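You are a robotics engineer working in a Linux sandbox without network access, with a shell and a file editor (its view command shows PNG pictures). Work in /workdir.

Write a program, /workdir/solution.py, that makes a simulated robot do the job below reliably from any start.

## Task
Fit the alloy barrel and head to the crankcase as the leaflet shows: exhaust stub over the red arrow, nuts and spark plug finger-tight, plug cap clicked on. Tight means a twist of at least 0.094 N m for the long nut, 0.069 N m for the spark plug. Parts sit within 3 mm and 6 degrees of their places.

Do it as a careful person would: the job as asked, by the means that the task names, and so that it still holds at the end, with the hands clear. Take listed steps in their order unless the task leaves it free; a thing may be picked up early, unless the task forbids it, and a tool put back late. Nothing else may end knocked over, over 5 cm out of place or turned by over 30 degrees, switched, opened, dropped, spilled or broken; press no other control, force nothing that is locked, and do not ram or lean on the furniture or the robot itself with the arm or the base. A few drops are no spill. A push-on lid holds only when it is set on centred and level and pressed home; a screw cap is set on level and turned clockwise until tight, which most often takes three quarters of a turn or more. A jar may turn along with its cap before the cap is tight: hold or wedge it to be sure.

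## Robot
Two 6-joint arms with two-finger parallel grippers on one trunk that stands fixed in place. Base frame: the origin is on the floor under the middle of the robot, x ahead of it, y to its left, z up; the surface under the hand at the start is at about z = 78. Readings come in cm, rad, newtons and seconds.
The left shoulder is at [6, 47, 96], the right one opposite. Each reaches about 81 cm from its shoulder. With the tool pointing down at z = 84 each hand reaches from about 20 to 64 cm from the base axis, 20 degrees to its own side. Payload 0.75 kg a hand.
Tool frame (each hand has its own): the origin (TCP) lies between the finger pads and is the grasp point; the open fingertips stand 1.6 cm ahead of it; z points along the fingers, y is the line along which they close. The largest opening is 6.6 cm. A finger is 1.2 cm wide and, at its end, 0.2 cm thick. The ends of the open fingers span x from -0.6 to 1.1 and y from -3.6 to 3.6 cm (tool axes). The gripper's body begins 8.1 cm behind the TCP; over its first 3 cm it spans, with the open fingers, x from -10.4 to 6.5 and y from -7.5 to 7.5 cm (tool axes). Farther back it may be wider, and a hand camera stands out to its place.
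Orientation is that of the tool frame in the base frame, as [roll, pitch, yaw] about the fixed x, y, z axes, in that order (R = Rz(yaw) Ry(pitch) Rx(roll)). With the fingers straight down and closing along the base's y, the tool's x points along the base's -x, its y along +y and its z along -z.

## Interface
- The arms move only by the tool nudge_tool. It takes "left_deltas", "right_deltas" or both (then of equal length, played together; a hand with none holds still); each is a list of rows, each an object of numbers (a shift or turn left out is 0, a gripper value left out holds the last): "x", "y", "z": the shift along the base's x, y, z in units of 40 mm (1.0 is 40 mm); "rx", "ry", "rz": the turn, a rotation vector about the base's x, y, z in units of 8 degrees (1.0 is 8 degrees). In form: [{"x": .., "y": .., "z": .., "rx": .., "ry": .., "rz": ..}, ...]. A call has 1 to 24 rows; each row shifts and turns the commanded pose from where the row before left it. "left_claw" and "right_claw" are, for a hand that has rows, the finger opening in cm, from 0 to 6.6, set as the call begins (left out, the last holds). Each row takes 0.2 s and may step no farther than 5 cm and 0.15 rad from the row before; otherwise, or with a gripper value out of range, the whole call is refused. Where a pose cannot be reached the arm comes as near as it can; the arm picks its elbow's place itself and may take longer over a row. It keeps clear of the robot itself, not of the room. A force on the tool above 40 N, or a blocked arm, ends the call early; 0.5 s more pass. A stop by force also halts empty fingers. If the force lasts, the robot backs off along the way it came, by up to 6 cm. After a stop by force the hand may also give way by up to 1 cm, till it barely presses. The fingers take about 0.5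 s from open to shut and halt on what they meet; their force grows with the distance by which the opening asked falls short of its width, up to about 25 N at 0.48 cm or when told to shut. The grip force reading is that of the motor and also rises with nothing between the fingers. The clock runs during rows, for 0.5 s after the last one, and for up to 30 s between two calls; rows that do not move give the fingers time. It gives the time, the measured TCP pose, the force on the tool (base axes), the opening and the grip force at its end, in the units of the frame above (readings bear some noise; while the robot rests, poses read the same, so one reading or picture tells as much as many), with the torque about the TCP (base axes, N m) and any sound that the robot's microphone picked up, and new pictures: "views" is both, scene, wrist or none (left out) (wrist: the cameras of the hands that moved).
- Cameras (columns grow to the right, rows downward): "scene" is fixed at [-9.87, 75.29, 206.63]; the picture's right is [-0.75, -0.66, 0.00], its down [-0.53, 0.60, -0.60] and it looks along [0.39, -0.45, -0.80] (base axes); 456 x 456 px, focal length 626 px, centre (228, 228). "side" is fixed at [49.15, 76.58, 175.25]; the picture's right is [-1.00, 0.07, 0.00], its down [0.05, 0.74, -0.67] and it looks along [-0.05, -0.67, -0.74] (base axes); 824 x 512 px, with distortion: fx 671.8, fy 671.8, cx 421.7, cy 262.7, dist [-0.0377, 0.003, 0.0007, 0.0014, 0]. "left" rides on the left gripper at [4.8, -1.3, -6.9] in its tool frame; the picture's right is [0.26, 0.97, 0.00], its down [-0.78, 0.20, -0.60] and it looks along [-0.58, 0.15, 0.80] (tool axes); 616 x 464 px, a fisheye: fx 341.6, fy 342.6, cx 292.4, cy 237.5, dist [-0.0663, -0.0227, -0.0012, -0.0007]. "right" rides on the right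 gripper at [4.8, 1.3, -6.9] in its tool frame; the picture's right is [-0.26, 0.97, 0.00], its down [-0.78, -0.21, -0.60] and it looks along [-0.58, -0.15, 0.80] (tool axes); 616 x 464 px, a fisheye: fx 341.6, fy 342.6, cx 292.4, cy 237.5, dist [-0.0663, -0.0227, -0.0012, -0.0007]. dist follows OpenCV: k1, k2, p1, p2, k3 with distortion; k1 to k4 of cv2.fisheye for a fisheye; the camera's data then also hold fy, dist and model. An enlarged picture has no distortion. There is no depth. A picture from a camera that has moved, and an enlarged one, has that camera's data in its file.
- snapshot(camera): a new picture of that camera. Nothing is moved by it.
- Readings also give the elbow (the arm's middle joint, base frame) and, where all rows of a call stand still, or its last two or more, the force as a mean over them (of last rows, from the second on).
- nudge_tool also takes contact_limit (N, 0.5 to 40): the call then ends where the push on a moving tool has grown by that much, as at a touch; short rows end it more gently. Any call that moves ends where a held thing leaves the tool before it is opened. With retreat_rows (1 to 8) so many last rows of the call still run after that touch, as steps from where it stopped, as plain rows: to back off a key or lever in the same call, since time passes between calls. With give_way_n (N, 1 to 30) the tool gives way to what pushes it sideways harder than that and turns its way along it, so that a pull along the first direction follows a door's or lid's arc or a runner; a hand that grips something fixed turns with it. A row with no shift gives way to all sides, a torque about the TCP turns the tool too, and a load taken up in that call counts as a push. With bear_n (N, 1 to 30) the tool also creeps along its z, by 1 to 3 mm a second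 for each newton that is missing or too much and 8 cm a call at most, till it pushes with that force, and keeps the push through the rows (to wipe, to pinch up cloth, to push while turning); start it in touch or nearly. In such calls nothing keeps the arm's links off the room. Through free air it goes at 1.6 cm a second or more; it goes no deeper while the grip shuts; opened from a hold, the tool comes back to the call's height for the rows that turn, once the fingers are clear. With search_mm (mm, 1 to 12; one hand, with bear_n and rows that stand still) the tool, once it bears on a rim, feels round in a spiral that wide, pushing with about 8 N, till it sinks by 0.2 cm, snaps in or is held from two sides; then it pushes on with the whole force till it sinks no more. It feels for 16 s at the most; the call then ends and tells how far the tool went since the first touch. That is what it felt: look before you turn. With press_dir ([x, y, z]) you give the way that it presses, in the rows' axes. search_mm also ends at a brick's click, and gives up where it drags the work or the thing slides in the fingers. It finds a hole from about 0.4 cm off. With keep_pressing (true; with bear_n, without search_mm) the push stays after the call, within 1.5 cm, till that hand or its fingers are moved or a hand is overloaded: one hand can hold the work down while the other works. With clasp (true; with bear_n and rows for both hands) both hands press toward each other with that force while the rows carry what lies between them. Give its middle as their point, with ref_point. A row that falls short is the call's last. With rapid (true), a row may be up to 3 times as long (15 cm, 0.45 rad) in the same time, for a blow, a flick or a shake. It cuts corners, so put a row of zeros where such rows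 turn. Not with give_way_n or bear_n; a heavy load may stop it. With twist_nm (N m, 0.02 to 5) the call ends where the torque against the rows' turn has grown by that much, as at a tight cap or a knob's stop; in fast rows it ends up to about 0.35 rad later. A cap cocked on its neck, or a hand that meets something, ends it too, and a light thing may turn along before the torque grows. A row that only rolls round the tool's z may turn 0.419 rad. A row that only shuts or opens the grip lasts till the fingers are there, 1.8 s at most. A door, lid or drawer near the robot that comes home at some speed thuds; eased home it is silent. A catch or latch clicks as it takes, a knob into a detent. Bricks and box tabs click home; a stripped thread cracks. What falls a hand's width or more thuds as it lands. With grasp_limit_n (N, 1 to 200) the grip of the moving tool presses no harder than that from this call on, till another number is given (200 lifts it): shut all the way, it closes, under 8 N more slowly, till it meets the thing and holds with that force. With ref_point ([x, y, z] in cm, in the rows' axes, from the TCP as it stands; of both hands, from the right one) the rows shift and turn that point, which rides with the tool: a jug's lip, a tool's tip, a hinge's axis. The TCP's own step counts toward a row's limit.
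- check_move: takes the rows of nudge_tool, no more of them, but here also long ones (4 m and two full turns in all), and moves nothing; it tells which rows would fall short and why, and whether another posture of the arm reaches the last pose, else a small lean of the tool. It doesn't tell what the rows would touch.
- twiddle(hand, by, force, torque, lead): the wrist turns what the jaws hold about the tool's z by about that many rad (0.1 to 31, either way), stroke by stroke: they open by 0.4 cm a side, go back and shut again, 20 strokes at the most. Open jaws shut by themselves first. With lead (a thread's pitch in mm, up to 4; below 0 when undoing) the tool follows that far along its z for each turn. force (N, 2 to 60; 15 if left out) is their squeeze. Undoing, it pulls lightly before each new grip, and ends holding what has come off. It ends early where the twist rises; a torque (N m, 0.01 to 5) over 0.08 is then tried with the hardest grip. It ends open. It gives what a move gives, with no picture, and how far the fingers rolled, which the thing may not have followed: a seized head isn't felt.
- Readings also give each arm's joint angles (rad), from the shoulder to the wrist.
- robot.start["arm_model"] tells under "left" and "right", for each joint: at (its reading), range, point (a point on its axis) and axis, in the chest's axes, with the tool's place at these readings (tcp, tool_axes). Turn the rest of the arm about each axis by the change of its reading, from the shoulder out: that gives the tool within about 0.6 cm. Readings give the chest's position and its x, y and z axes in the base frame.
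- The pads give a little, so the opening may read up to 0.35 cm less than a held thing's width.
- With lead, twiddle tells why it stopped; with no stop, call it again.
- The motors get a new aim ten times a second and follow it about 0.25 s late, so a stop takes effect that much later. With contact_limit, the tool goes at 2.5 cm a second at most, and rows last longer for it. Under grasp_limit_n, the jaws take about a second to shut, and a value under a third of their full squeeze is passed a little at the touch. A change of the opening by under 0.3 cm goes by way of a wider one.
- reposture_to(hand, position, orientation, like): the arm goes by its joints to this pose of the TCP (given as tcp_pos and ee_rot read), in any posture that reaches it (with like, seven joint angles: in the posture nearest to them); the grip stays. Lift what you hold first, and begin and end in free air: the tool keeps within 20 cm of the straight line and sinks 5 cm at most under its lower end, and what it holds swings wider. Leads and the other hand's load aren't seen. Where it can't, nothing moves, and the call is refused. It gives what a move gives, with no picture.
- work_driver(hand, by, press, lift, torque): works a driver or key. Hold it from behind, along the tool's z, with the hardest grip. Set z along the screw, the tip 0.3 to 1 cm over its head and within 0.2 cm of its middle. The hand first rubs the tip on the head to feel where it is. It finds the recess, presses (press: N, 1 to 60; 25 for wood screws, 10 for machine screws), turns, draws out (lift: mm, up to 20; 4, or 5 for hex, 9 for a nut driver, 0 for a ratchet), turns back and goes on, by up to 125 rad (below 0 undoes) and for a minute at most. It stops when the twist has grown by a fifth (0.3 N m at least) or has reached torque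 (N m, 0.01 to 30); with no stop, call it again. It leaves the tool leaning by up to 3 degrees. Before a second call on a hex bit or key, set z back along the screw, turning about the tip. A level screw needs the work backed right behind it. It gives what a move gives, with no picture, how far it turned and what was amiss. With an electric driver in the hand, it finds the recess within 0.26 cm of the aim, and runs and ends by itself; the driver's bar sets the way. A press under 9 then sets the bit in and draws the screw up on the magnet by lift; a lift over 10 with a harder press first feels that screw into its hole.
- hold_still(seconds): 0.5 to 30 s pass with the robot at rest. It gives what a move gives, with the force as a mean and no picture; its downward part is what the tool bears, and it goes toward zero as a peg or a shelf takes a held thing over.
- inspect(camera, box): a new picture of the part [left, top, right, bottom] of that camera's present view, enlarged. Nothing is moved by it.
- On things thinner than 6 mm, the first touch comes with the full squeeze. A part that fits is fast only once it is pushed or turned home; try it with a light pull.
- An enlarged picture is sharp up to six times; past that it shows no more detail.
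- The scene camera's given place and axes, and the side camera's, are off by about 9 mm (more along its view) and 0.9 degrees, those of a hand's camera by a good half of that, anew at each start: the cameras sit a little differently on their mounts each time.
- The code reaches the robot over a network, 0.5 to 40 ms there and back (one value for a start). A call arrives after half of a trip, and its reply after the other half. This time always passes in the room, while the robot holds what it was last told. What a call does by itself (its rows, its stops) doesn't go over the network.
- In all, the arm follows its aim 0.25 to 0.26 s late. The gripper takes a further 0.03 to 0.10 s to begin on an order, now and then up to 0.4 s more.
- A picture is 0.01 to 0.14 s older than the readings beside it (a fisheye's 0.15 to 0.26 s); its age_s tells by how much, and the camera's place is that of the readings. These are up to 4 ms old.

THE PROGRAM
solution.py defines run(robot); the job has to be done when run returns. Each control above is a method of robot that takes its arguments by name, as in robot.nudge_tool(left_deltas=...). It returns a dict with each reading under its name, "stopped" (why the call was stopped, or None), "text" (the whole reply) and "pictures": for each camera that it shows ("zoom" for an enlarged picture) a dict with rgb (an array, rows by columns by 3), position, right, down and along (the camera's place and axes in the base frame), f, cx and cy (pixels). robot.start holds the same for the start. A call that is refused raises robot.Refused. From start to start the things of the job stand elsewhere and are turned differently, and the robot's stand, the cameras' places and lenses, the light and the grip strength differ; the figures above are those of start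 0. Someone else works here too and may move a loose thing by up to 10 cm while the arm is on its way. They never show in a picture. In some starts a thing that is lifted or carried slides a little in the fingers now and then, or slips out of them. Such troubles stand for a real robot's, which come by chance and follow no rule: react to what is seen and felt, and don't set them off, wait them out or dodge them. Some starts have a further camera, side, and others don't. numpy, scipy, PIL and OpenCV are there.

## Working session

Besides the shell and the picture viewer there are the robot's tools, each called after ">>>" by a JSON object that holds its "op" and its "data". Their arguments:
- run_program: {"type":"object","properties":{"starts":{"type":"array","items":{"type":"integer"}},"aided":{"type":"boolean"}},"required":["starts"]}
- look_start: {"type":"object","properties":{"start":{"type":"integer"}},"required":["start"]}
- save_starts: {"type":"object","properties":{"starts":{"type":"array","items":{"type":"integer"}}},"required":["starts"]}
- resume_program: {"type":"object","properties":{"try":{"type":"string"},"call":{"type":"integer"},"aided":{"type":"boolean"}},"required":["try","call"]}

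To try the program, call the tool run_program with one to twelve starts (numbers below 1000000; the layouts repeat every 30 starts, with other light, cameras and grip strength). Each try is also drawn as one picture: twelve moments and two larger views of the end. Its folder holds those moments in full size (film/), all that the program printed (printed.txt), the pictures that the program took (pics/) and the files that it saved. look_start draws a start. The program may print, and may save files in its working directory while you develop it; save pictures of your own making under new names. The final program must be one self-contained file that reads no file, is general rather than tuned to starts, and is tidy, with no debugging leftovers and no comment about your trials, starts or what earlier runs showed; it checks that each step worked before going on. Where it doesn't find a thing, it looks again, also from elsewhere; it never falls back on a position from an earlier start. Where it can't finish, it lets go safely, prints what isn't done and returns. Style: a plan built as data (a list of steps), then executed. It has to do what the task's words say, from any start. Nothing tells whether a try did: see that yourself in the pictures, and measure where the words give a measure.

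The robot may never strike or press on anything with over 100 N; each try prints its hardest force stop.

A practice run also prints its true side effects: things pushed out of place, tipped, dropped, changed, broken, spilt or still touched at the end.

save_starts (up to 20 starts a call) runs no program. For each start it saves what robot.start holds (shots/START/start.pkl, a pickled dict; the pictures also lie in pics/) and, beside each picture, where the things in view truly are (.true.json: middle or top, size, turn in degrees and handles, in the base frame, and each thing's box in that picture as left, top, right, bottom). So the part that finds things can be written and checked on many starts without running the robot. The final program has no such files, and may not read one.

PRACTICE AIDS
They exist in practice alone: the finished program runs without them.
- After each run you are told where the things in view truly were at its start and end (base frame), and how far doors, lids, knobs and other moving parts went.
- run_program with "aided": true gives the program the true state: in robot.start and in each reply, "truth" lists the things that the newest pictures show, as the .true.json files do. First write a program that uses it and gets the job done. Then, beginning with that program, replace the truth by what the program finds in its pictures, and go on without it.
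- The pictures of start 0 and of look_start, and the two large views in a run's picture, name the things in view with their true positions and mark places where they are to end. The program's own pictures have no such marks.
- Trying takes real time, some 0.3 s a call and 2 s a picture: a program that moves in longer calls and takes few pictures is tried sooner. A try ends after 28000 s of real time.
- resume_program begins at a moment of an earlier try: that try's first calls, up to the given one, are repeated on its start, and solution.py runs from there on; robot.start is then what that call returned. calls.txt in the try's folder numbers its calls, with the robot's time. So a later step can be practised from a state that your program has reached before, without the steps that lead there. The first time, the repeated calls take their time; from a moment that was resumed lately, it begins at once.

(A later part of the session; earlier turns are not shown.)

```bash
cd /workdir && cat src/j_hands.py
```

```text
# ---------------------------------------------------------------- handling

CLEAR = 2.5             # how far the fingers, or a load, rise above what they leave
SWING = 0.025           # rad that the crankcase turns per cm drawn, for each cm of lever
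NEAR = 47.3             # from the right shoulder: as far as the hand can work upright on the engine


def strain(q):
    """How awkward a posture is: stretched out, near the wrist's straight line, or much twisted."""
    return (2 * max(0, 0.85 - q[2]) + 2 * max(0, 0.6 - q[4]) + 0.3 * abs(q[3]) + 0.05 * abs(q[5])
            + 2 * max(0, abs(q[5]) - 2.5))


def rise_over(kind, pose, tool):
    """How far the tool must rise from a grasp to be clear of the thing."""
    top = apply(pose, kind.skin)[:, 2].max()
    return top - apply(tool, EZ * TIP)[2] + CLEAR


def foot_gaps(poses, points):
    """The distances of points from the crankcase's foot, for each of its poses."""
    local = np.array([apply(inv(pose), points)[:, :2] for pose in poses])
    return norm(np.maximum(np.abs(local) - FOOT_HALF, 0), axis=2)


def towed(pose, stud, goals):
    """The poses, a centimetre apart, through which the crankcase goes when drawn toward these goals."""
    poses = [pose]
    for goal in goals:
        while norm(goal[:2] - pose[:2, 3]) > 0.6 and len(poses) < 60:
            step, pivot = unit((goal - pose[:3, 3]) * [1, 1, 0]), apply(pose, stud)
            pose = shift(step) @ spun(pose, SWING * np.cross(pivot - pose[:3, 3], step)[2], pivot)
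            poses.append(pose)
    return poses


class Hands:
    """Picks things up, puts them down, and draws the crankcase along."""

    def __init__(self, scene, sight):
        self.scene, self.sight = scene, sight
        self.right = scene.arms[0]
        self.lane = []          # the poses through which the crankcase is still to go

    # -- planning

    def grasps(self, arm, thing, pose, use=TO_CARRY, also=()):
        """The pinches by which an arm can take a thing at a pose, the best first."""
        scene, kind = self.scene, thing.kind
        things = (scene.standing() if thing is scene.engine else scene.standing(thing)) + list(also)
        loose = [other for other in things if other not in (scene.board, thing)]
        numbers = np.flatnonzero(kind.pinches.use == use if use == TO_DRAG else kind.pinches.use >= use)
        tools = pose @ kind.pinches.pose[numbers]
        wrists = tools[:, :3, 3] - HAND_LENGTH * tools[:, :3, 2] - arm.shoulder
        slants = np.abs(tools[:, 2, 1])
        costs = kind.pinches.cost[numbers] + 2 * (tools[:, 2, 2] + slants)
        for miss in thing.misses:
            costs += 1.5 * (np.abs(tools[:, :3, 1] @ miss[:3, 1]) + tools[:, :3, 2] @ miss[:3, 2] > 1.93)
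        likely = (tools[:, 2, 2] < -0.5) & (slants < 0.52) & (norm(wrists, axis=1) < 61.5)
        order = np.argsort(np.where(likely, costs, np.inf), kind="stable")[:likely.sum()]
        for batch in np.split(order, range(40, len(order), 40)):
            ranked = []
            for k in batch[scene.might_fit(arm, tools[batch], kind.pinches.opening[numbers[batch]], things)]:
                pinch, q = kind.holds[numbers[k]], arm.solve(tools[k])
                if q is not None:
                    tight = max(0, 1.2 - scene.clearance(arm, q, pinch.opening, None, loose))
                    ranked.append((costs[k] + strain(q) + 2 * tight + kind.weight * max(0, 0.95 - q[2]), k, pinch))
            for _, k, pinch in sorted(ranked):
                if scene.reach(arm, tools[k], rise_over(kind, pose, tools[k]), pinch.opening, things) is not None:
                    yield pinch

    def gettable(self, thing, pose=None, also=()):
        pose = thing.pose if pose is None else pose
        return any(next(self.grasps(arm, thing, pose, also=also), None) for arm in self.scene.arms)

    def finished(self):
        """The engine as it will stand in the end."""
        return Thing(ENGINE, self.lane[-1] if self.lane else self.scene.engine.pose)

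    def spots(self, arm, thing):
        """Free places where an arm could leave a thing for the right hand, the best first."""
        scene, kind = self.scene, thing.kind
        local = level_grid((-12, -63), (12.1, 24), 1.0, 0.0).reshape(-1, 3)
        inside = (BOARD_HALF - np.abs(local[:, :2])).min(axis=1)
        local[inside < 0, 2] = TABLE - BOARD_TOP
        local = local[((inside > kind.foot + 0.5) | (inside < -min(kind.radius, 5) - 1.5))
                      & (FIXTURES.gap(local) > kind.foot + 0.7)]
        if kind in GASKETS:
            local = np.r_[local, at_height(np.reshape(RISERS, (2, 2, 2)).mean(axis=1), RISER_HEIGHT)]
        points = apply(scene.board.pose, local)
        reach, from_left = (norm((points - other.shoulder)[:, :2], axis=1) for other in scene.arms)
        room = foot_gaps([scene.engine.pose] + self.lane, points).min(axis=0)
        for other in scene.standing(thing, scene.board, scene.engine):
            outline = apply(other.pose, other.kind.skin)[:, :2]
            room = np.minimum(room, cKDTree(outline).query(points[:, :2])[0])
        room -= min(kind.radius, 6)
        costs = (0.03 * norm(points - thing.middle(), axis=1) + 0.3 * np.maximum(0, 5 - room)
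                 + 0.1 * np.maximum(0, -6 - local[:, 0]) + 0.1 * np.maximum(0, reach - 52)
                 + 0.3 * np.maximum(0, 15 - norm((points - self.finished().middle())[:, :2], axis=1))
                 - 1.2 * (local[:, 2] > 0))
        if arm is self.right:
            free = (room > 1.5) & (reach > 30) & (reach < 66)
            costs += 0.2 * np.maximum(0, 82 - from_left)
        else:
            free = (room > 1.5) & (from_left < 75) & (reach < 72)
            costs += 0.3 * np.maximum(0, np.maximum(reach, from_left) - 64)
        costs += kind.weight * (0.03 * local[:, 1] + 0.1 * np.maximum(0, reach - 38))
        return points[free][np.argsort(costs[free])]

    def placing(self, arm, thing, grip, opening, spots, rest, use=None):
        """A pose at one of these spots in which an arm can put a thing down, and from which the right
        hand can take it for a use, if one is named; None if there is no such pose."""
        scene, things = self.scene, self.scene.standing(thing)
        for spot in spots if (rest @ inv(grip))[2, 2] < -0.55 else ():
            yaws = np.arange(0, 360, 15) * DEG if tilt_of(rest) < 1 or use is None else (
                self.right.bearing(spot) + np.arange(-130, -40, 20) * DEG)
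            poses = [flat(*spot, yaw) @ rest for yaw in yaws]
            ranked = [(strain(q), k) for k, q in enumerate(arm.solve(pose @ inv(grip)) for pose in poses)
                      if q is not None]
            for pose in [poses[k] for _, k in sorted(ranked)[:6]]:
                tool = shift(0, 0, 1.2 if thing.kind in GASKETS else 0.6) @ pose @ inv(grip)
                if (scene.reach(arm, tool, rise_over(thing.kind, pose, tool), opening, things) is not None
                        and (use is None or next(self.grasps(self.right, thing, pose, use, [self.finished()]), None))):
                    return pose
        return None

    def setting(self, arm, thing, choice):
        """A pinch among these, and a pose at which the thing can be put down with it: upright if
        that can be done, else lying with its top toward the right shoulder."""
        spots, rests = self.spots(arm, thing), thing.kind.rests
        aims = [(rests[0], TO_MOUNT), (rests[0], TO_STAND)] + [(rest, TO_STAND) for rest in rests[1:]]
        for aim, batch, pinch in itertools.product(aims, (spots[:8:2], spots[8:50:3], spots[50:250:8]), choice):
            pose = self.placing(arm, thing, pinch.grip, pinch.opening, batch, *aim)
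            if pose is not None:
                return pinch, pose
        return None, None

    # -- doing

    @staticmethod
    def missed(thing, how):
        """A setback after which a thing has to be looked for anew."""
        thing.lose()
        return Setback(how)

    def approach(self, arm, thing, pinch):
        """Lowers the fingers round a thing, after a look from just above it; gives the pose aimed at."""
        planned = thing.pose
        rise = rise_over(thing.kind, planned, planned @ pinch.pose)
        arm.jaws(pinch.opening)
        self.scene.go(arm, arm.solve(shift(0, 0, rise) @ planned @ pinch.pose))
        if not self.sight.measure(arm, thing):
            raise self.missed(thing, f"the {thing.kind.name} is not where it was")
        grasp = thing.pose @ pinch.pose
        if max(np.divide(apart(planned, thing.pose), (0.8, 0.3))) > 1 and self.scene.reach(
                arm, grasp, rise, pinch.opening, self.scene.standing(thing)) is None:
            raise Setback(f"the {thing.kind.name} has to be taken in another way")
        thing.misses.append(grasp)
        rise = rise_over(thing.kind, thing.pose, grasp)
        if apart(planned, thing.pose)[1] > 0.5:
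            self.scene.go(arm, arm.solve(shift(0, 0, rise) @ grasp))
        arm.poise(shift(0, 0, rise - CLEAR + 0.5) @ grasp, 0.12, EZ * TIP)
        if arm.sink(grasp[2, 3] - pinch.deeper, 5.0 if pinch.deeper else 7.0) > 0.45 + pinch.deeper:
            arm.lift(rise)
            raise Setback(f"the fingers do not get down round the {thing.kind.name}")
        if pinch.use == TO_MOUNT and not pinch.deeper:
            arm.settle(grasp, 0.08, EZ * TIP, tries=6)
        return grasp

    def pick(self, arm, thing, pinch):
        grasp = self.approach(arm, thing, pinch)
        grip = inv(arm.tool()) @ grasp @ pinch.grip
        arm.jaws(0)
        if not -0.45 < arm.opening - pinch.width < 0.55:
            arm.jaws(pinch.opening)
            arm.lift(rise)
            raise self.missed(thing, f"the fingers missed the {thing.kind.name}")
        centring = (inv(arm.tool()) @ grasp @ shift(EZ * TIP))[1, 3]
        arm.held, arm.grip, arm.pinch = thing, shift(0, -centring, 0) @ grip, pinch
        thing.rest_on(None)
        thing.misses.clear()
        self.sight.calibration.marks.clear()

    def take(self, arm, thing, pinch):
        self.pick(arm, thing, pinch)
        arm.hoist(CLEAR + 1.5 + 0.5 * thing.kind.weight)
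        self.scene.back_off(arm)
        self.check_grip(arm)

    def has_lost(self, arm):
        """Notes, and tells, whether the load has left the fingers."""
        thing = arm.held
        if arm.opening < max(0.4, 0.5 * arm.pinch.width) and thing is not self.scene.engine:
            thing.pose, arm.held = arm.tool() @ arm.grip, None
            thing.lose()
        return arm.held is None

    def check_grip(self, arm):
        """Makes sure that the load is still in the fingers, and sees how it sits there."""
        name = arm.held.kind.name
        if self.has_lost(arm):
            raise Setback(f"the {name} slipped out of the fingers")
        return self.sight.measure_grip(arm)

    def let_go(self, arm, opening):
        arm.held.pose, arm.held = arm.tool() @ arm.grip, None
        arm.jaws(opening)

    def release(self, arm):
        """Opens the fingers and draws them off upward."""
        above = shift(0, 0, rise_over(arm.held.kind, arm.tool() @ arm.grip, arm.tool())) @ arm.tool()
        self.let_go(arm, arm.pinch.opening)
        arm.straight(above, 5.0)

    def place_for(self, arm):
        """A pose near the right arm in which the load can be put down; if need be, just as it hangs."""
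        thing = arm.held
        _, pose = self.setting(arm, thing, [arm.pinch._replace(grip=arm.grip)])
        if pose is None:
            hanging = turn(EY * 160 * DEG) @ arm.grip
            points = apply(hanging, thing.kind.skin)
            rest = shift(*-points[:, :2].mean(axis=0), -points[:, 2].min()) @ hanging
            pose = self.placing(arm, thing, arm.grip, arm.pinch.opening, self.spots(arm, thing)[::5], rest)
        if pose is None:
            raise Setback(f"there is no place to put the {thing.kind.name} down")
        return pose

    def put_down(self, arm):
        """Sets the load down at a free place, which is chosen anew if the load slides on the way."""
        thing = arm.held
        for _ in range(3):
            pose, grip = self.place_for(arm), arm.grip
            self.scene.go(arm, arm.solve(shift(0, 0, CLEAR + 0.5) @ pose @ inv(grip), 0.05))
            self.check_grip(arm)
            if max(np.divide(apart(grip, arm.grip), (1.0, 0.12))) < 1:
                break
        tool = pose @ inv(arm.grip)
        arm.poise(shift(0, 0, 1) @ tool, 0.3, tries=4)
        arm.sink(tool[2, 3] - 0.15, 5.0)
        self.release(arm)
        thing.pose = pose
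        if not self.sight.measure(arm, thing):
            thing.lose()

    def free_hands(self):
        for arm in self.scene.arms:
            if arm.held:
                self.put_down(arm)

    def drags(self, thing):
        """Arms, pinches and shifts by which a gasket can be drawn to where a hand can take it."""
        scene, start = self.scene, thing.middle()
        obstacles = cKDTree(np.concatenate([scene.pegs()] + [
            apply(other.pose, other.kind.skin) for other in scene.standing(thing, scene.board)])[:, :2])
        for arm in scene.nearest_arms(start):
            choice = list(itertools.islice(self.grasps(arm, thing, thing.pose, TO_DRAG), 8))
            for spot in sorted(self.spots(arm, thing), key=lambda spot: norm(spot - start))[:200:2] if choice else ():
                gaps = obstacles.query(np.linspace(start, spot, 15)[:, :2])[0]
                heading = unit((spot - start) * [1, 1, 0])
                if (spot[2] < start[2] and gaps.min() > min(gaps[0] - 0.2, thing.kind.foot)
                        and self.gettable(thing, flat(*spot, yaw_of(thing.pose)))):
                    way = shift(heading * (norm(spot - start) + 2.5))
                    for pinch in choice:
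                        path = arm.line(thing.pose @ pinch.pose, way @ thing.pose @ pinch.pose)
                        if path and all(scene.clearance(arm, q, 0.2, None, scene.standing(thing)) > 0 for q in path):
                            yield arm, pinch, way

    def drag(self, thing, arm, pinch, way):
        """Draws a gasket along, with the fingertips bearing lightly on the board inside it."""
        self.approach(arm, thing, pinch)
        lead = arm.lead()
        arm.lift(-0.7, 3.0)
        arm.straight(way @ arm.tool(), 3.0)
        arm.ease(lead)
        arm.lift(CLEAR + 2)
        thing.pose = way @ thing.pose
        thing.lose()

    def shift_over(self, thing):
        """Takes a thing with either hand, and puts it down within the right arm's reach. Where that
        cannot be done, it moves something that crowds the thing, or the place that both hands reach."""
        scene = self.scene
        drag = None if self.gettable(thing) else next(self.drags(thing), None)
        if drag:
            return self.drag(thing, *drag)
        crowded = scene.board.pose[:3, 3] * [0.95, 0, 1] if self.gettable(thing) else thing.middle()
        others = [other for other in scene.standing(scene.board, scene.engine, thing)
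                  if other.carrier is None and norm(other.middle() - crowded) < 13 + other.kind.radius]
        for mover in [thing] + sorted(others, key=lambda other: norm(other.middle() - crowded)):
            for use, arm in itertools.product((TO_STAND, TO_CARRY), scene.nearest_arms(mover.middle())):
                unlike = {}
                for pinch in itertools.islice(self.grasps(arm, mover, mover.pose, use), 80):
                    unlike.setdefault(tuple((pinch.grip[:3, 2] * 8).round()), pinch)
                pinch, _ = self.setting(arm, mover, list(unlike.values()))
                if pinch:
                    self.take(arm, mover, pinch)
                    return self.put_down(arm)
        raise self.missed(thing, f"neither hand can get at the {thing.kind.name}")

    def fetch(self, thing, usable):
        """Gets a thing into the right hand with a usable grip, moving it about first if need be."""
        for _ in range(10):
            if self.right.held is thing and usable(self.right.grip, self.right.pinch):
                return
            self.free_hands()
            self.sight.find([thing])
            pinch = next((pinch for pinch in self.grasps(self.right, thing, thing.pose, TO_MOUNT)
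                          if usable(pinch.grip, pinch)), None)
            if pinch:
                self.take(self.right, thing, pinch)
            else:
                self.shift_over(thing)
        raise Setback(f"the {thing.kind.name} will not sit well in the fingers")

    # -- the crankcase, which is too heavy to lift

    def leading_stud(self, goal):
        """The stud, in the crankcase's frame, that best faces both a goal and the right arm."""
        back = inv(self.scene.engine.pose)
        heading = unit(apply(back, [goal, self.right.shoulder])[:, :2]).sum(axis=0)
        return np.r_[STUDS[np.argmax(STUDS @ heading)], DECK]

    def within_reach(self):
        return norm((self.scene.engine.middle() - self.right.shoulder)[:2]) < NEAR

    def lanes(self):
        """Ways that bring the crankcase near the right arm, past the board's pegs, with their costs."""
        scene, start = self.scene, self.scene.engine.pose
        here = scene.on_board(start[:3, 3])
        if self.within_reach():
            yield 4 * max(0, 7 - scene.inside_board(start[:3, 3])), [start]
        for local in level_grid((-7.5, -25.5), (6.1, 0), 1.5, 0.0).reshape(-1, 3):
            goal = apply(scene.board.pose, local)
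            if not 36 < norm((goal - self.right.shoulder)[:2]) < NEAR - 1.2 or norm(local - here) < 1.5:
                continue
            for bend in (0, 0.6):
                goals = [apply(scene.board.pose, here + bend * (local - here) * [0.3, 1, 0]), goal]
                poses = towed(start, self.leading_stud(np.mean(goals, axis=0)), goals)
                gaps = foot_gaps(poses, scene.pegs())
                tight = np.maximum(0, np.minimum(gaps[0], 2.5) - gaps.min(axis=0)).max()
                yield len(poses) + 20 * tight + 4 * max(0, 9.5 - scene.inside_board(goal)), poses

    def plan_lane(self):
        """Chooses the crankcase's way; gives the things that it would sweep along or shut in."""
        scene, engine = self.scene, self.scene.engine
        start, parts, options = engine.pose, scene.standing(scene.board, engine), []
        stuck = [thing for thing in parts if not self.gettable(thing)]
        for cost, poses in self.lanes():
            gaps = [foot_gaps(poses, apply(thing.pose, thing.kind.skin)).min(axis=1) for thing in parts]
            swept = [thing for thing, gap in zip(parts, gaps)
                     if gap.min() < min(gap[0] - 0.3, 1.5 + 0.25 * thing.kind.height) or gap[-1] <= 0]
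            options.append((cost + sum(30 if thing in stuck else 6 for thing in swept), poses, swept))
        best = (np.inf, [], [])
        for cost, poses, swept in sorted(options, key=lambda option: option[0])[:60]:
            if cost < best[0]:
                engine.pose = poses[-1]
                cost += 60 * sum(not self.gettable(thing) for thing in stuck)
                best = min(best, (cost, poses, swept), key=lambda option: option[0])
        engine.pose, self.lane = start, best[1]
        if not self.lane:
            raise Setback("the board has no place within the right arm's reach")
        return [thing for thing in parts if thing not in stuck
                and (thing in best[2] or not self.gettable(thing, also=[self.finished()]))]

    def tow(self):
        """Draws the crankcase by a stud, one stroke along its lane."""
        scene, arm, engine = self.scene, self.right, self.scene.engine
        for length in (9, 5, 3):
            poses = self.lane[:length + 1]
            stud = self.leading_stud(poses[-1][:3, 3])
            track = np.array([apply(pose, stud) - apply(poses[0], stud) for pose in poses[1:]])
            for pinch in self.grasps(arm, engine, engine.pose):
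                path = [arm.solve(shift(way) @ engine.pose @ pinch.pose) for way in track]
                if norm(pinch.pose[:2, 3] - stud[:2]) < 2 and all(
                        q is not None and scene.clearance(arm, q, things=scene.standing(engine)) > 0.5 for q in path):
                    return self.stroke(pinch, stud, track, yaw_of(poses[-1] @ inv(poses[0])))
        raise Setback("no stud of the crankcase can be reached")

    def stroke(self, pinch, stud, track, swing):
        """Draws a stud along a track, bearing some of the weight, and more where the foot catches."""
        arm, engine = self.right, self.scene.engine
        self.pick(arm, engine, pinch)
        lead, start = arm.lead(), arm.tool()
        try:
            arm.lift(0.8, 3.0)
            for way in track:
                gone = (arm.tool() - start)[:3, 3]
                up = -0.3 if gone[2] > 0.3 else 0.3 * (norm(arm.force[:2]) > 21 and arm.force[2] > -13)
                arm.straight(shift(*(way - gone)[:2], up) @ arm.tool(), 3.0)
            arm.ease(lead)
        finally:
            self.release(arm)
            pivot = apply(engine.pose, stud)
            level = flat(*pivot, yaw_of(engine.pose) + swing) @ shift(-stud)
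            poses = [spun(level, angle * DEG, pivot) for angle in sorted(range(-42, 43, 7), key=abs)]
            if not self.sight.relocate(arm, engine, poses, False, 1.5):
                engine.lose()

    def draw_near(self):
        """Brings the crankcase to where the right hand can work on it from straight above."""
        self.free_hands()
        for _ in range(24):
            self.sight.find([self.scene.engine] + [part for part in self.scene.parts if part.last is not None])
            in_the_way = self.plan_lane()
            if in_the_way:
                self.shift_over(max(in_the_way, key=lambda thing: thing.kind.size))
            elif len(self.lane) > 1:
                self.tow()
            else:
                self.lane = []
                return
        raise Setback("the crankcase does not come within reach")
```

```bash
cd /workdir && cat src/k_job.py src/b_arm.py
```

```text
# ---------------------------------------------------------------- fitting the parts

# A part's place: the kind of thing that it goes on and its pose there; how far above that the two
# first meet, and at what height in the part; how far above it the fingers let go.
Seat = collections.namedtuple("Seat", "kind base pose entry mouth release")

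# A way to turn a part: the fingertips' height over its seat and its width there, the twist (N m) that
# ends it, the angle of a stroke, and the most strokes that it is given.
Twirl = collections.namedtuple("Twirl", "height width twist stroke strokes")

ATTEMPTS = 10           # at each step


class Job:
    """The steps of the job; each one can be taken up again from where it has got to."""

    def __init__(self, robot):
        self.robot = robot
        self.right, self.left = Arm(robot, "right"), Arm(robot, "left")
        self.scene = Scene([self.right, self.left])
        self.sight = Sight(self.scene)
        self.hands = Hands(self.scene, self.sight)
        self.site = None        # where the crankcase has been drawn to

    def calibrate(self):
        for arm in self.scene.arms:
            arm.follow([np.r_[arm.q[0], self.scene.home(arm)[1:5], arm.q[5]]])
        self.sight.calibrate()

    def survey(self):
        """Finds the parts; a small one that is hidden now is looked for again when its turn comes."""
        self.sight.search(self.scene.parts, rounds=1)
        self.sight.find([part for part in self.scene.parts if part.kind.radius > 2])
        self.scene.surveyed = True
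        self.sight.search(self.scene.parts, rounds=2)

    def draw_near(self):
        self.hands.draw_near()
        self.right.jaws(FULL_OPENING)
        self.sight.calibration.marks.clear()
        self.sight.find_arrow(self.right)
        for _ in range(5):
            self.sight.sight_mark(self.right, self.scene.engine)
        self.site = self.scene.engine.pose

    def recover(self):
        """After a setback: notes what is lost, frees the hands, and sees whether the engine has moved."""
        scene, engine = self.scene, self.scene.engine
        for arm in scene.arms:
            arm.stay(3)
            thing = None if arm.held and self.hands.has_lost(arm) else arm.held
            if thing is engine or thing and thing.seat and self.gap(thing.seat, arm.tool() @ arm.grip) is not None:
                self.hands.release(arm)
                thing.rest_on(thing.seat and self.base_of(thing.seat))
            elif thing is None and arm.shut:
                arm.jaws(arm.opening + 1.0)
            scene.back_off(arm)
        if scene.surveyed and engine.pose is not None:
            self.sight.follow_engine(self.right)
            if self.site is not None and not scene.mounted() and (
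                    engine.pose is None or apart(self.site, engine.pose)[0] > 1):
                self.draw_near()

    def stand_back(self):
        """Puts down what the hands hold, and takes them away from the work."""
        self.hands.free_hands()
        for arm in self.scene.arms:
            self.scene.back_off(arm)
            self.scene.park(arm)

    def attempt(self, name, action, *arguments):
        """Carries out one step, and takes it up again after setbacks; tells whether it was done."""
        for number in range(ATTEMPTS):
            try:
                if number:
                    self.recover()
                action(self, *arguments)
                return True
            except (Setback, self.robot.Refused) as setback:
                print(f"Setback in '{name}': {setback}")
        return False

    def base_of(self, seat):
        return next(thing for thing in [self.scene.engine] + self.scene.parts if thing.kind is seat.base)

    def part_for(self, seat):
        """The part meant for a seat; of several alike, the nearest that is still free."""
        parts = [thing for thing in self.scene.parts if thing.kind is seat.kind]
        if not any(thing.seat is seat for thing in parts):
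            min((thing for thing in parts if thing.seat is None), key=lambda thing: np.inf if thing.pose is None
                else norm(thing.middle() - self.right.shoulder)).seat = seat
        return next(thing for thing in parts if thing.seat is seat)

    def way_in(self, seat, grip, pinch):
        """Of the turns at which a part fits its seat, the one that suits a grip best; None if none does."""
        scene, ways = self.scene, []
        place = self.base_of(seat).pose @ seat.pose
        for yaw in np.arange(0, 6.2, seat.kind.period if seat.kind.radius > 2 else np.pi / 6):
            tool = place @ flat(0, 0, seat.release + 0.2, yaw) @ inv(grip)
            q = scene.reach(self.right, tool, seat.entry - seat.release + CLEAR, pinch.width + 0.6,
                            scene.standing(self.part_for(seat)))
            if q is not None and pinch.use == TO_MOUNT:
                ways.append((strain(q), yaw))
        return turn(EZ * min(ways)[1]) if ways else None

    def gap(self, seat, pose=None):
        """How far above its seat a part is, if it is started on it; else None."""
        pose = self.part_for(seat).pose if pose is None else pose
        if pose is None or self.base_of(seat).pose is None:
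            return None
        local = inv(self.base_of(seat).pose @ seat.pose) @ pose
        twist = wrap(yaw_of(local), seat.kind.period) if seat.kind.radius > 2 else 0
        on = norm(local[:2, 3]) < 0.45 and tilt_of(local) < 12 * DEG and abs(twist) < 6 * DEG
        return local[2, 3] if on and -0.6 < local[2, 3] < seat.entry - 0.25 else None

    def look_at_seat(self, seat):
        """Looks for a part on or over its seat, from other sides if need be."""
        arm, part, base = self.right, self.part_for(seat), self.base_of(seat)
        place = base.pose @ seat.pose
        yaws = (0, 20, 40) if seat.kind.period == 60 * DEG else (0,)
        poses = [place @ flat(0, 0, z, yaw * DEG)
                 for z in np.linspace(0, seat.entry, int(seat.entry / 1.2) + 2) for yaw in yaws]
        for attempt in range(3):
            if attempt:
                self.sight.face(arm, apply(place, seat.kind.skin), 20, 30, part)
            _, fit = self.sight.refit(arm, part, poses, doubt(place, 0.3, 4, 10, 0.6), 0.5)
            if fit:
                part.pose, gap = fit.pose, self.gap(seat, fit.pose)
                if gap is not None and (gap < 0.3 or seat.kind.radius < 2):
                    part.pose = place @ flat(0, 0, max(gap, 0), yaw_of(inv(place) @ fit.pose))
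                return part.rest_on(base)
        part.lose()

    def locate(self, base):
        """Measures anew where the engine is, and then the thing on it that the next part goes on."""
        engine = self.scene.engine
        _, fit = self.sight.refit(self.right, engine, [engine.pose], doubt(engine.pose, 0.2, 0.3), 0.5)
        if not fit:
            raise Setback("the engine is not where it was")
        engine.pose = fit.pose
        if self.scene.mounted():
            prior = doubt(base.pose, 0.1, 0.1, height=0.01, about=2 * base.kind.middle)
            nuts = [part for part in self.scene.mounted() if part.kind is NUT and part.carrier is base]
            _, fit = self.sight.refit(self.right, base, [base.pose], prior, 0.15, riders=nuts)
            if fit and apart(fit.pose, base.pose)[0] < 0.3:
                base.pose = fit.pose

    def insert(self, seat):
        """Lines the part in the right hand up with its seat, and lowers it till it is on."""
        arm, base = self.right, self.base_of(seat)
        way = self.way_in(seat, arm.grip, arm.pinch)

        def aim(lift):
            return base.pose @ seat.pose @ shift(0, 0, lift) @ way @ inv(arm.grip)

        self.scene.go(arm, arm.solve(aim(seat.entry + CLEAR), 0.05))
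        for _ in range(4):
            arm.sounds.clear()
            self.hands.check_grip(arm)
            self.locate(base)
            arm.poise(aim(seat.entry + 0.4), 0.05, apply(arm.grip, EZ * seat.mouth), 16)
            if arm.sink(aim(max(seat.entry - 1.0, seat.release))[2, 3]) < min(0.5, seat.entry - seat.release - 0.2):
                return self.work_down(aim(seat.release))
            arm.straight(aim(seat.entry + 1.5))
        self.hands.put_down(arm)
        raise Setback(f"the {seat.kind.name} does not go on")

    def work_down(self, goal):
        """Lowers the right hand to a pose, and tries a little to each side where its load catches."""
        for aside in ring(0.18, 5)[[0, 2, 4, 1, 3]]:
            left = self.right.sink(goal[2, 3], 12.0)
            if left < 0.5:
                return
            self.right.settle(shift(*aside, left + 0.5) @ goal, 0.08, self.right.grip[:3, 3], 5)
        self.right.sink(goal[2, 3], 12.0)

    def sits(self, seat, within):
        gap = self.gap(seat)
        return gap is not None and gap < within

    def start_on(self, seat, within):
        """Gets a part onto its seat, where the fingers still hold it, unless it is this near to it already."""
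        part = self.part_for(seat)
        if part.pose is None and part.last is not None and norm((part.last - self.scene.engine.middle())[:2]) < 12:
            self.look_at_seat(seat)
        if self.right.held is part or not self.sits(seat, within):
            self.hands.fetch(part, lambda grip, pinch: self.way_in(seat, grip, pinch) is not None)
            self.insert(seat)

    def confirm(self, seat, within=0.3):
        """Lets go of a part, and makes sure that it sits on its seat."""
        if self.right.held:
            self.hands.release(self.right)
        self.look_at_seat(seat)
        if not self.sits(seat, within):
            raise Setback(f"the {seat.kind.name} is not on its seat")

    def slide_on(self, seat):
        """Puts a part on the studs. A gasket that hangs on them is taken down by the next part."""
        within = seat.entry if seat.kind in GASKETS else 0.3
        self.start_on(seat, within)
        self.confirm(seat, within)

    def click_on(self, seat):
        arm = self.right
        self.start_on(seat, 0.3 if arm.heard("snap") else -1)
        for push in (12.0, 17.0, 22.0):
            if not arm.heard("snap"):
                arm.sink(arm.tool()[2, 3] - 1.0, push)
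        self.confirm(seat)
        if not arm.heard("snap"):
            raise Setback(f"the {seat.kind.name} has not clicked")

    def wind(self, seat, twirl):
        """Turns a part clockwise, stroke by stroke, till it twice resists with a twist; tells whether it did."""
        arm, opening, stops = self.right, twirl.width + 1.0, 0
        rise = seat.kind.height - twirl.height + CLEAR

        def grasp(lift, tool):
            place = self.base_of(seat).pose @ seat.pose @ shift(0, 0, twirl.height + lift)
            return frame(place[:3, 3], -place[:3, 2], tool[:3, 0]) @ inv(SPINDLE)

        if arm.held:
            self.hands.let_go(arm, opening)
            self.part_for(seat).rest_on(self.base_of(seat))
            arm.straight(grasp(0, arm.tool()))
        else:
            arm.jaws(opening)
            self.scene.go(arm, arm.solve(grasp(rise, arm.leaning(self.scene.engine.middle(), 0, -FLAT)), 0.05))
            self.locate(self.base_of(seat))
            arm.poise(grasp(rise - CLEAR + 1, arm.tool()), 0.15, PAD)
            arm.sink(grasp(0, arm.tool())[2, 3])
        for _ in range(twirl.strokes):
            for lift in (0.1, 0.9, 1.7):
                arm.settle(grasp(lift, arm.tool()), 0.25, PAD, 4)
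                if not arm.roll(-twirl.stroke / 2 - arm.q[5], 0.36, 0.25):
                    break
            arm.settle(grasp(0, arm.tool()), 0.1, PAD, 4)
            arm.jaws(0)
            if arm.opening < 0.5:
                raise self.hands.missed(self.part_for(seat), f"the {seat.kind.name} is not on its thread")
            for _ in range(8):
                start = arm.q[5]
                if stops == 2 or start > twirl.stroke / 2 - 0.6:
                    break
                stopped = arm.roll(twirl.stroke / 2 - start, 0.1 if stops else twirl.stroke / 15.5, twirl.twist)
                stops = stopped * (1 + stops * (arm.q[5] - start < 0.6))
            arm.jaws(opening)
            if stops == 2:
                break
        arm.lift(rise, 5.0)
        return stops == 2

    def screw_on(self, seat, twirl):
        self.start_on(seat, seat.entry)
        self.wind(seat, twirl)
        self.confirm(seat)

    def tighten(self, seat, twirl):
        self.start_on(seat, seat.entry)
        if not self.wind(seat, twirl):
            raise Setback(f"the {seat.kind.name} does not come tight")


FLAT = np.pi / 3
NUT_SEATS = [Seat(NUT, CRANKCASE, shift(*stud, 19.0), 1.1, 0, 0.5) for stud in STUDS[[0, 2, 1, 3]]]
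PLUG_SEAT = Seat(PLUG, HEAD, shift(0, 0, 0.6), 1.2, 0, 0.3)
PLAN = [
    ("learn the errors of the arms", Job.calibrate),
    ("find the parts", Job.survey),
    ("draw the crankcase within reach", Job.draw_near),
    ("fit the base gasket", Job.slide_on, Seat(BASE_GASKET, CRANKCASE, shift(0, 0, 10.8), 9.3, 0, 5.8)),
    ("fit the barrel", Job.slide_on, Seat(BARREL, CRANKCASE, shift(0, 0, 9.7), 9.2, 1.2, 0)),
    ("fit the head gasket", Job.slide_on, Seat(HEAD_GASKET, CRANKCASE, shift(0, 0, 17.7), 2.4, 0, 0.8)),
    ("fit the head", Job.slide_on, Seat(HEAD, CRANKCASE, shift(0, 0, 17.8), 2.3, 0, 0)),
    *[("run a long nut down", Job.screw_on, seat, Twirl(2.3, 1.4, 0.1, 5 * FLAT, 7)) for seat in NUT_SEATS],
    *[("tighten a long nut", Job.tighten, seat, Twirl(2.3, 1.4, twist, 2 * FLAT, 5))
      for twist in (0.09, 0.22) for seat in NUT_SEATS],
    ("screw the spark plug in", Job.screw_on, PLUG_SEAT, Twirl(3.5, 1.0, 0.1, 5 * FLAT, 7)),
    ("tighten the spark plug", Job.tighten, PLUG_SEAT, Twirl(2.2, 1.6, 0.18, 2 * FLAT, 5)),
    ("click the plug cap on", Job.click_on, Seat(CAP, PLUG, shift(0, 0, 3.2), 3.2, 0, 0)),
    ("take the hands clear", Job.stand_back),
]


def run(robot):
    job = Job(robot)
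    for number, step in enumerate(PLAN):
        if not job.attempt(*step):
            job.attempt(*PLAN[-1])
            print("Not done:", "; ".join(name for name, *_ in PLAN[number:-1]))
            return
    print("The top end is fitted.")
# ---------------------------------------------------------------- the arms

UPPER_ARM, ELBOW_CRANK, FOREARM, HAND_LENGTH = 30.0, 5.955, 30.0, 19.96
LINKS = [(0, 0, 0), (0, 0, 0), (ELBOW_CRANK, 0, UPPER_ARM), (0, 0, FOREARM), (0, 0, 0),
         (0, 0, HAND_LENGTH)]
JOINT_AXES = [2, 1, 1, 2, 1, 2]
LOWEST = np.array([-2.9, -1.4, 0.5, -2.0, 0.25, -2.95])
HIGHEST = np.array([2.9, 1.17, 2.3, 2.0, 2.14, 2.95])
PLAY = np.array([0.001, 0.009, 0.004, 0.001, 0.001, 0.001])     # by which friction holds a joint back
WEIGHTS = np.array([0, 0, 11.5, 11.1, 0, 5.3])     # N, of the arm, as if borne at its joints
HEAVY, STALL = 13.3, 14.5           # N m under which the shoulder rises only slowly, and not at all
STIFFNESS = 5.0                     # N per cm that the tool is held back, at the least
TRUNK = 20.0                        # what the wrist keeps ahead of
< truncated lines 307-323 >
...array([[c, -s, 0, x], [s, c, 0, y], [0, 0, 1, z], [0, 0, 0, 1]] if axis == 2
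                               else [[c, 0, s, x], [0, 1, 0, y], [-s, 0, c, z], [0, 0, 0, 1]])
        poses.append(pose)
    return poses


def joint_rates(q, point=(0, 0, 0)):
    """How a point of the tool shifts, and the tool turns, with each joint (base axes)."""
    poses = link_poses(q)
    axes = np.array([pose[:3, k] for pose, k in zip(poses, JOINT_AXES)])
    levers = apply(poses[-1], point) - np.array([pose[:3, 3] for pose in poses])
    return np.c_[np.cross(axes, levers), axes].T


def joints_for(pose):
    """The elbow-up joint angles for a tool pose given from the shoulder, or None."""
    x, y, z = pose[:3, 3] - HAND_LENGTH * pose[:3, 2]
    upper, crank = math.hypot(UPPER_ARM, ELBOW_CRANK), math.atan2(ELBOW_CRANK, UPPER_ARM)
    cosine = (x * x + y * y + z * z - upper ** 2 - FOREARM ** 2) / (2 * upper * FOREARM)
    if abs(cosine) >= 1:
        return None
    bend = math.acos(cosine)
    lean = (math.atan2(math.hypot(x, y), z)
            - math.atan2(FOREARM * math.sin(bend), upper + FOREARM * cosine))
    q = [math.atan2(y, x), lean - crank, bend + crank]
    r = link_poses(q)[-1][:3, :3].T @ pose[:3, :3]
    return np.array(q + [math.atan2(r[1, 2], r[0, 2]), math.acos(max(-1, min(r[2, 2], 1))),
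                         math.atan2(r[2, 1], -r[2, 0])])


def lens_pixels(picture, local):
    """Where points, given in a hand camera's axes, lie in its fisheye picture."""
    angle = np.arctan2(norm(local[:, :2], axis=1), local[:, 2])[:, None]
    angle = np.minimum(angle, 1.3)
    bent = angle * (1 + sum(k * angle ** (2 * i + 2) for i, k in enumerate(picture["dist"])))
    return unit(local[:, :2]) * bent * [picture["f"], picture["fy"]] + [picture["cx"], picture["cy"]]


class Arm:
    """One arm: its readings, the errors that they bear, and its plain moves."""

    def __init__(self, robot, side):
        self.robot, self.side = robot, side
        self.outward = 1 if side == "left" else -1
        self.shoulder = np.add(robot.start["chest position"],
                               robot.start["arm_model"][side]["point"][1])
        self.errors = np.zeros(15)        # joint offsets, shift of the stand, pose of the camera
        self.slack = np.zeros(6)          # where each joint's aim lies within its play
        self.drag = 0.0                   # the upward force that is read in a free descent
        self.steady = False               # whether it has come to rest for a picture
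        self.shut = False                 # whether the fingers squeeze
        self.held = self.pinch = None     # the thing in the fingers, and how it was taken
        self.grip = None                  # its pose in the tool
        self.sounds = []                  # what was heard while it moved
        self.take(robot.start)
        self.aim = link_poses(self.q)[-1]  # the commanded pose
        self.lens = robot.start["pictures"][side]
        self.mount = inv(self.tool()) @ frame(self.lens["position"], self.lens["along"],
                                              self.lens["right"])

    def take(self, reply):
        """Notes the readings of a reply; the tool's place refines the coarse joint angles."""
        def reading(name):
            return np.array(reply[f"{self.side}_{name}"], float)
        q = np.delete(reading("joint angles"), 2) * np.where(np.equal(JOINT_AXES, 2), -self.outward, 1)
        roll, pitch, yaw = reading("ee_rot")
        tool = link_poses(q)[-1]
        miss = np.r_[reading("tcp_pos") - self.shoulder - tool[:3, 3],
                     turn_of(turn(EZ * yaw) @ turn(EY * pitch) @ turn(EX * roll) @ inv(tool))]
        weights = np.array([0.07, 0.07, 0.07, 1, 1, 1])
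        rates = joint_rates(q) * weights[:, None]
        self.q = q + np.linalg.solve(rates.T @ rates + np.eye(6), rates.T @ (miss * weights))
        self.force = reading("mean force" if f"{self.side}_mean force" in reply else "wrist_force")
        self.opening = float(reading("gripper_width"))
        self.sounds += [line for line in reply["text"].splitlines() if line.startswith("heard")]
        self.reply = reply

    def heard(self, sound):
        return any(sound in line for line in self.sounds)

    def stand(self):
        return shift(self.shoulder + self.errors[6:9])

    def tool(self, q=None):
        return self.stand() @ link_poses((self.q if q is None else q) + self.errors[:6])[-1]

    def eye(self):
        """The camera's pose in the tool."""
        return pose_of(self.errors[9:]) @ self.mount

    def load(self):
        """Points all over the thing in the fingers, in the tool's frame; None without one."""
        return apply(self.grip, self.held.kind.skin) if self.held else None

    def burden(self, q):
        """The torque that the arm and its load put on the shoulder."""
        poses = link_poses(q)
        moment = WEIGHTS @ [pose[:3, 3] for pose in poses]
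        if self.held:
            moment += self.held.kind.weight * apply(poses[-1] @ self.grip, self.held.kind.middle)
        return moment[:2] @ [math.cos(q[0]), math.sin(q[0])] / 100

    def rates(self, point=(0, 0, 0), q=None):
        return joint_rates((self.q if q is None else q) + self.errors[:6], point)

    def solve(self, pose, leeway=0.0):
        """The joint readings at which the tool truly has this pose, or None."""
        q = joints_for(inv(self.stand()) @ pose)
        if q is None or apply(pose, -HAND_LENGTH * EZ)[0] < TRUNK:
            return None
        q -= self.errors[:6]
        return q if (q > LOWEST - leeway).all() and (q < HIGHEST + leeway).all() else None

    def bearing(self, point):
        return math.atan2(point[1] - self.shoulder[1], point[0] - self.shoulder[0])

    def leaning(self, point, lean=0.0, roll=0.0, sway=0.0):
        """The tool's pose at a point: downward, but leaning away from the shoulder and sideways."""
        return (shift(point) @ turn(EZ * self.bearing(point)) @ turn(EX * sway)
                @ turn(EY * (np.pi - lean)) @ turn(EZ * roll))

    def command(self, poses, claw=None, **options):
        """Shifts and turns the commanded pose by the steps between these poses, one a row."""
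        steps = [np.r_[(b - a)[:3, 3], turn_of(b @ inv(a))] for a, b in zip(poses, poses[1:])]
        rows = [dict(zip(ROW_KEYS, (step / ROW_UNITS).round(6).tolist())) for step in steps]
        for step in steps:
            self.aim = moved(self.aim, step)
        self.steady = False
        if claw is not None:
            options[f"{self.side}_claw"] = float(np.clip(claw, 0, FULL_OPENING))
        for first in range(0, len(rows), 24):
            self.take(self.robot.nudge_tool(**{f"{self.side}_deltas": rows[first:first + 24]},
                                            **options))
            stop = self.reply["stopped"] or ""
            if stop or "out of reach" in self.reply["text"]:
                self.aim, self.slack = link_poses(self.q)[-1], np.zeros(6)
            if "torque grew" in stop:
                return
            if stop:
                raise Setback(f"the {self.side} arm was {stop}")

    def send(self, goals, **options):
        """Moves through these joint angles, one a row, taking up the play of joints that turn back."""
        last, poses = self.q, [link_poses(self.q + self.slack)[-1]]
        for goal in goals:
            play = PLAY * [1, max(self.burden(goal), 5) / 8.5, 1, 1, 1, 1]
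            play = np.where(goal == last, np.inf, play)
            self.slack, last = np.clip(self.slack + 2 * (goal - last), -play, play), goal
            poses.append(link_poses(goal + self.slack)[-1])
        self.command(poses, **options)

    def stay(self, rows=1, **options):
        self.send([self.q] * rows, **options)

    def jaws(self, opening):
        if self.shut or opening == 0 or abs(opening - self.opening) > 0.1:
            self.shut = opening == 0
            self.stay(3, claw=opening)

    def lead(self):
        """By how much the commanded pose is shifted and turned from the tool."""
        tool = link_poses(self.q)[-1]
        return np.r_[(self.aim - tool)[:3, 3], turn_of(self.aim @ inv(tool))]

    def ease(self, lead):
        """Takes a push off the tool, by going back to the lead that it had before."""
        goal = moved(link_poses(self.q)[-1], lead)
        self.command([blend(self.aim, goal, part) for part in np.linspace(0, 1, 4)])

    def follow(self, path, speed=18.0, **options):
        """Moves along a path of joint angles, at most this fast (cm/s), easing in and out."""
        corners = np.array([self.q] + list(path))
        dense = np.concatenate([np.linspace(a, b, int(np.abs(b - a).max() / 0.05) + 1, endpoint=False)
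                                for a, b in zip(corners, corners[1:])] + [corners[-1:]])
        poses = [link_poses(q)[-1] for q in dense]
        steps = np.array([apart(a, b) for a, b in zip(poses, poses[1:])]) / [0.2 * speed, 0.118]
        turns = np.diff(dense, axis=0)
        rises = -turns[:, 1] / [0.014 * max(STALL - self.burden(q), 0.35) for q in dense[:-1]]
        gone = np.r_[0, np.cumsum(np.c_[steps, np.abs(turns) / 0.2, rises].max(axis=1) + 1e-9)]
        for count in itertools.count(1):
            paces = np.minimum(1, 0.5 * np.minimum(np.arange(count) + 1, count - np.arange(count)))
            if paces.sum() >= gone[-1]:
                break
        marks = np.cumsum(paces) / paces.sum() * gone[-1]
        self.send(np.array([np.interp(marks, gone, joint) for joint in dense.T]).T, **options)

    def line(self, start, end, leeway=0.0):
        """The joint angles along the straight way between two poses, or None."""
        length, angle = apart(start, end)
        parts = np.linspace(0, 1, int(max(length / 1.5, angle / 0.15)) + 2)[1:]
        path = [self.solve(blend(start, end, part), leeway) for part in parts]
        if any(q is None for q in path) or np.abs(np.diff(path, axis=0)).max(initial=0) > 1:
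            return None
        return path

    def straight(self, pose, speed=8.0, **options):
        path = self.line(self.tool(), pose, leeway=0.05)
        if path is None:
            raise Setback(f"the {self.side} arm cannot reach far enough")
        self.follow(path, speed, **options)

    def lift(self, by, speed=8.0):
        self.straight(shift(0, 0, by) @ self.tool(), speed)

    def hoist(self, by):
        """Raises the tool; by the elbow alone if the shoulder is heavily laden, and by the shoulder
        alone if the arm is stretched."""
        q = self.solve(shift(0, 0, by) @ self.tool(), 0.05)
        if self.burden(self.q) > HEAVY and self.q[2] > 0.5:
            q = self.q + min(by / FOREARM, self.q[2] - 0.45) * np.array([0, 0, -1, 0, 1, 0])
        self.follow([self.q + by / 50 * np.array([0, -1, 0, 0, 1, 0]) if q is None else q], 5.0)

    def roll(self, angle, pace, twist):
        """Turns about the spindle, by pace (rad) a row; tells whether a twist (N m) ended it."""
        angles, lead = np.linspace(0, angle, int(abs(angle) / pace) + 2), self.lead()
        self.command([self.aim @ SPINDLE @ turn(EZ * part) @ inv(SPINDLE) for part in angles],
                     twist_nm=twist, rapid=pace > 0.14)
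        if not self.reply["stopped"]:
            return False
        self.ease(lead)
        return True

    def poise(self, pose, within, point=(0, 0, 0), tries=12):
        """Comes down to a pose, noting what force the joints' friction feigns, and settles there."""
        self.straight(pose, 5.0)
        self.drag = self.force[2]
        self.settle(pose, within, point, tries)

    def sink(self, height, push=7.0):
        """Goes straight down to a height, or till something holds it up with this force (N), which
        it then takes off again. Tells how far above the height it is left. The force shows in its
        reading, or else in how far the tool falls short."""
        start, lead = self.tool(), self.lead()
        left, short, pushed = start[2, 3] - height, -0.3, 0.0
        for _ in range(30):
            if left < 0.04:
                break
            step, before = np.clip(max(min(left, 0.6), left / 3), 0.15, 1.2), left
            goal = blend(self.tool(), start, 0.5)
            goal[2, 3] = height + left - step
            self.straight(goal, 3.0)
            left = self.tool()[2, 3] - height
            short += step - (before - left)
            pushed = max(self.force[2] - self.drag, STIFFNESS * short)
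            if pushed < 3 and before - left > 0.5 * step:
                lead, short = self.lead(), min(short, 0)
            elif pushed > push * (1 if before - left < 0.5 * step else 1.6):
                break
        if pushed > 3:
            self.ease(lead)
        return left

    def settle(self, pose, within=0.06, point=(0, 0, 0), tries=12):
        """Works against the joints' friction till a point of the tool is this near to its goal.
        The last millimetres sideways are left to the wrist, whose joints stick least."""
        for attempt in range(tries):
            tool = self.tool()
            miss = np.r_[apply(pose, point) - apply(tool, point), turn_of(pose @ inv(tool))]
            rough = abs(miss[2]) > 0.1 + within + 0.03 * attempt or norm(miss[3:]) > (
                0.008 + 0.06 * within + 0.002 * attempt)
            if not rough and norm(miss[:2]) < within:
                return True
            step, rates = np.zeros(6), self.rates(point)
            if rough or norm(miss[:2]) > 0.3:
                step = np.linalg.solve(rates, miss)
            else:
                step[3:5] = np.linalg.solve(rates[:2, 3:5], miss[:2]) * 0.6
            self.follow([self.q + step * min(1, 0.15 / np.abs(step).max())], speed=8.0)
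        return False

    def look(self, points, margin):
        """An enlarged picture, by this hand's camera, of some points and a margin round them;
        None if they are out of view."""
        for _ in range(6):
            if not self.steady:
                before = self.q
                self.stay()
                self.steady = np.abs(self.q - before)[:3].max() < 0.006
        camera = self.tool() @ self.eye()
        local = apply(inv(camera), np.atleast_2d(points))
        pixels, size = lens_pixels(self.lens, local), np.array(self.lens["rgb"].shape[1::-1])
        inside = ((pixels > 0) & (pixels < size)).all(axis=1)
        if not inside.any():
            return None
        low, high = pixels[inside].min(axis=0), pixels[inside].max(axis=0)
        half = (high - low).max() / 2 + np.arctan(margin / norm(local.mean(axis=0))) * self.lens["f"]
        half = np.clip(half, 35, 190)
        middle = np.clip((low + high) / 2, half, size - half)
        box = np.r_[middle - half, middle + half].round().astype(int).tolist()
        picture = self.robot.inspect(camera=self.side, box=box)["pictures"]["zoom"]
        return View(picture, camera, [(fingers(self.opening), self.tool())])
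```

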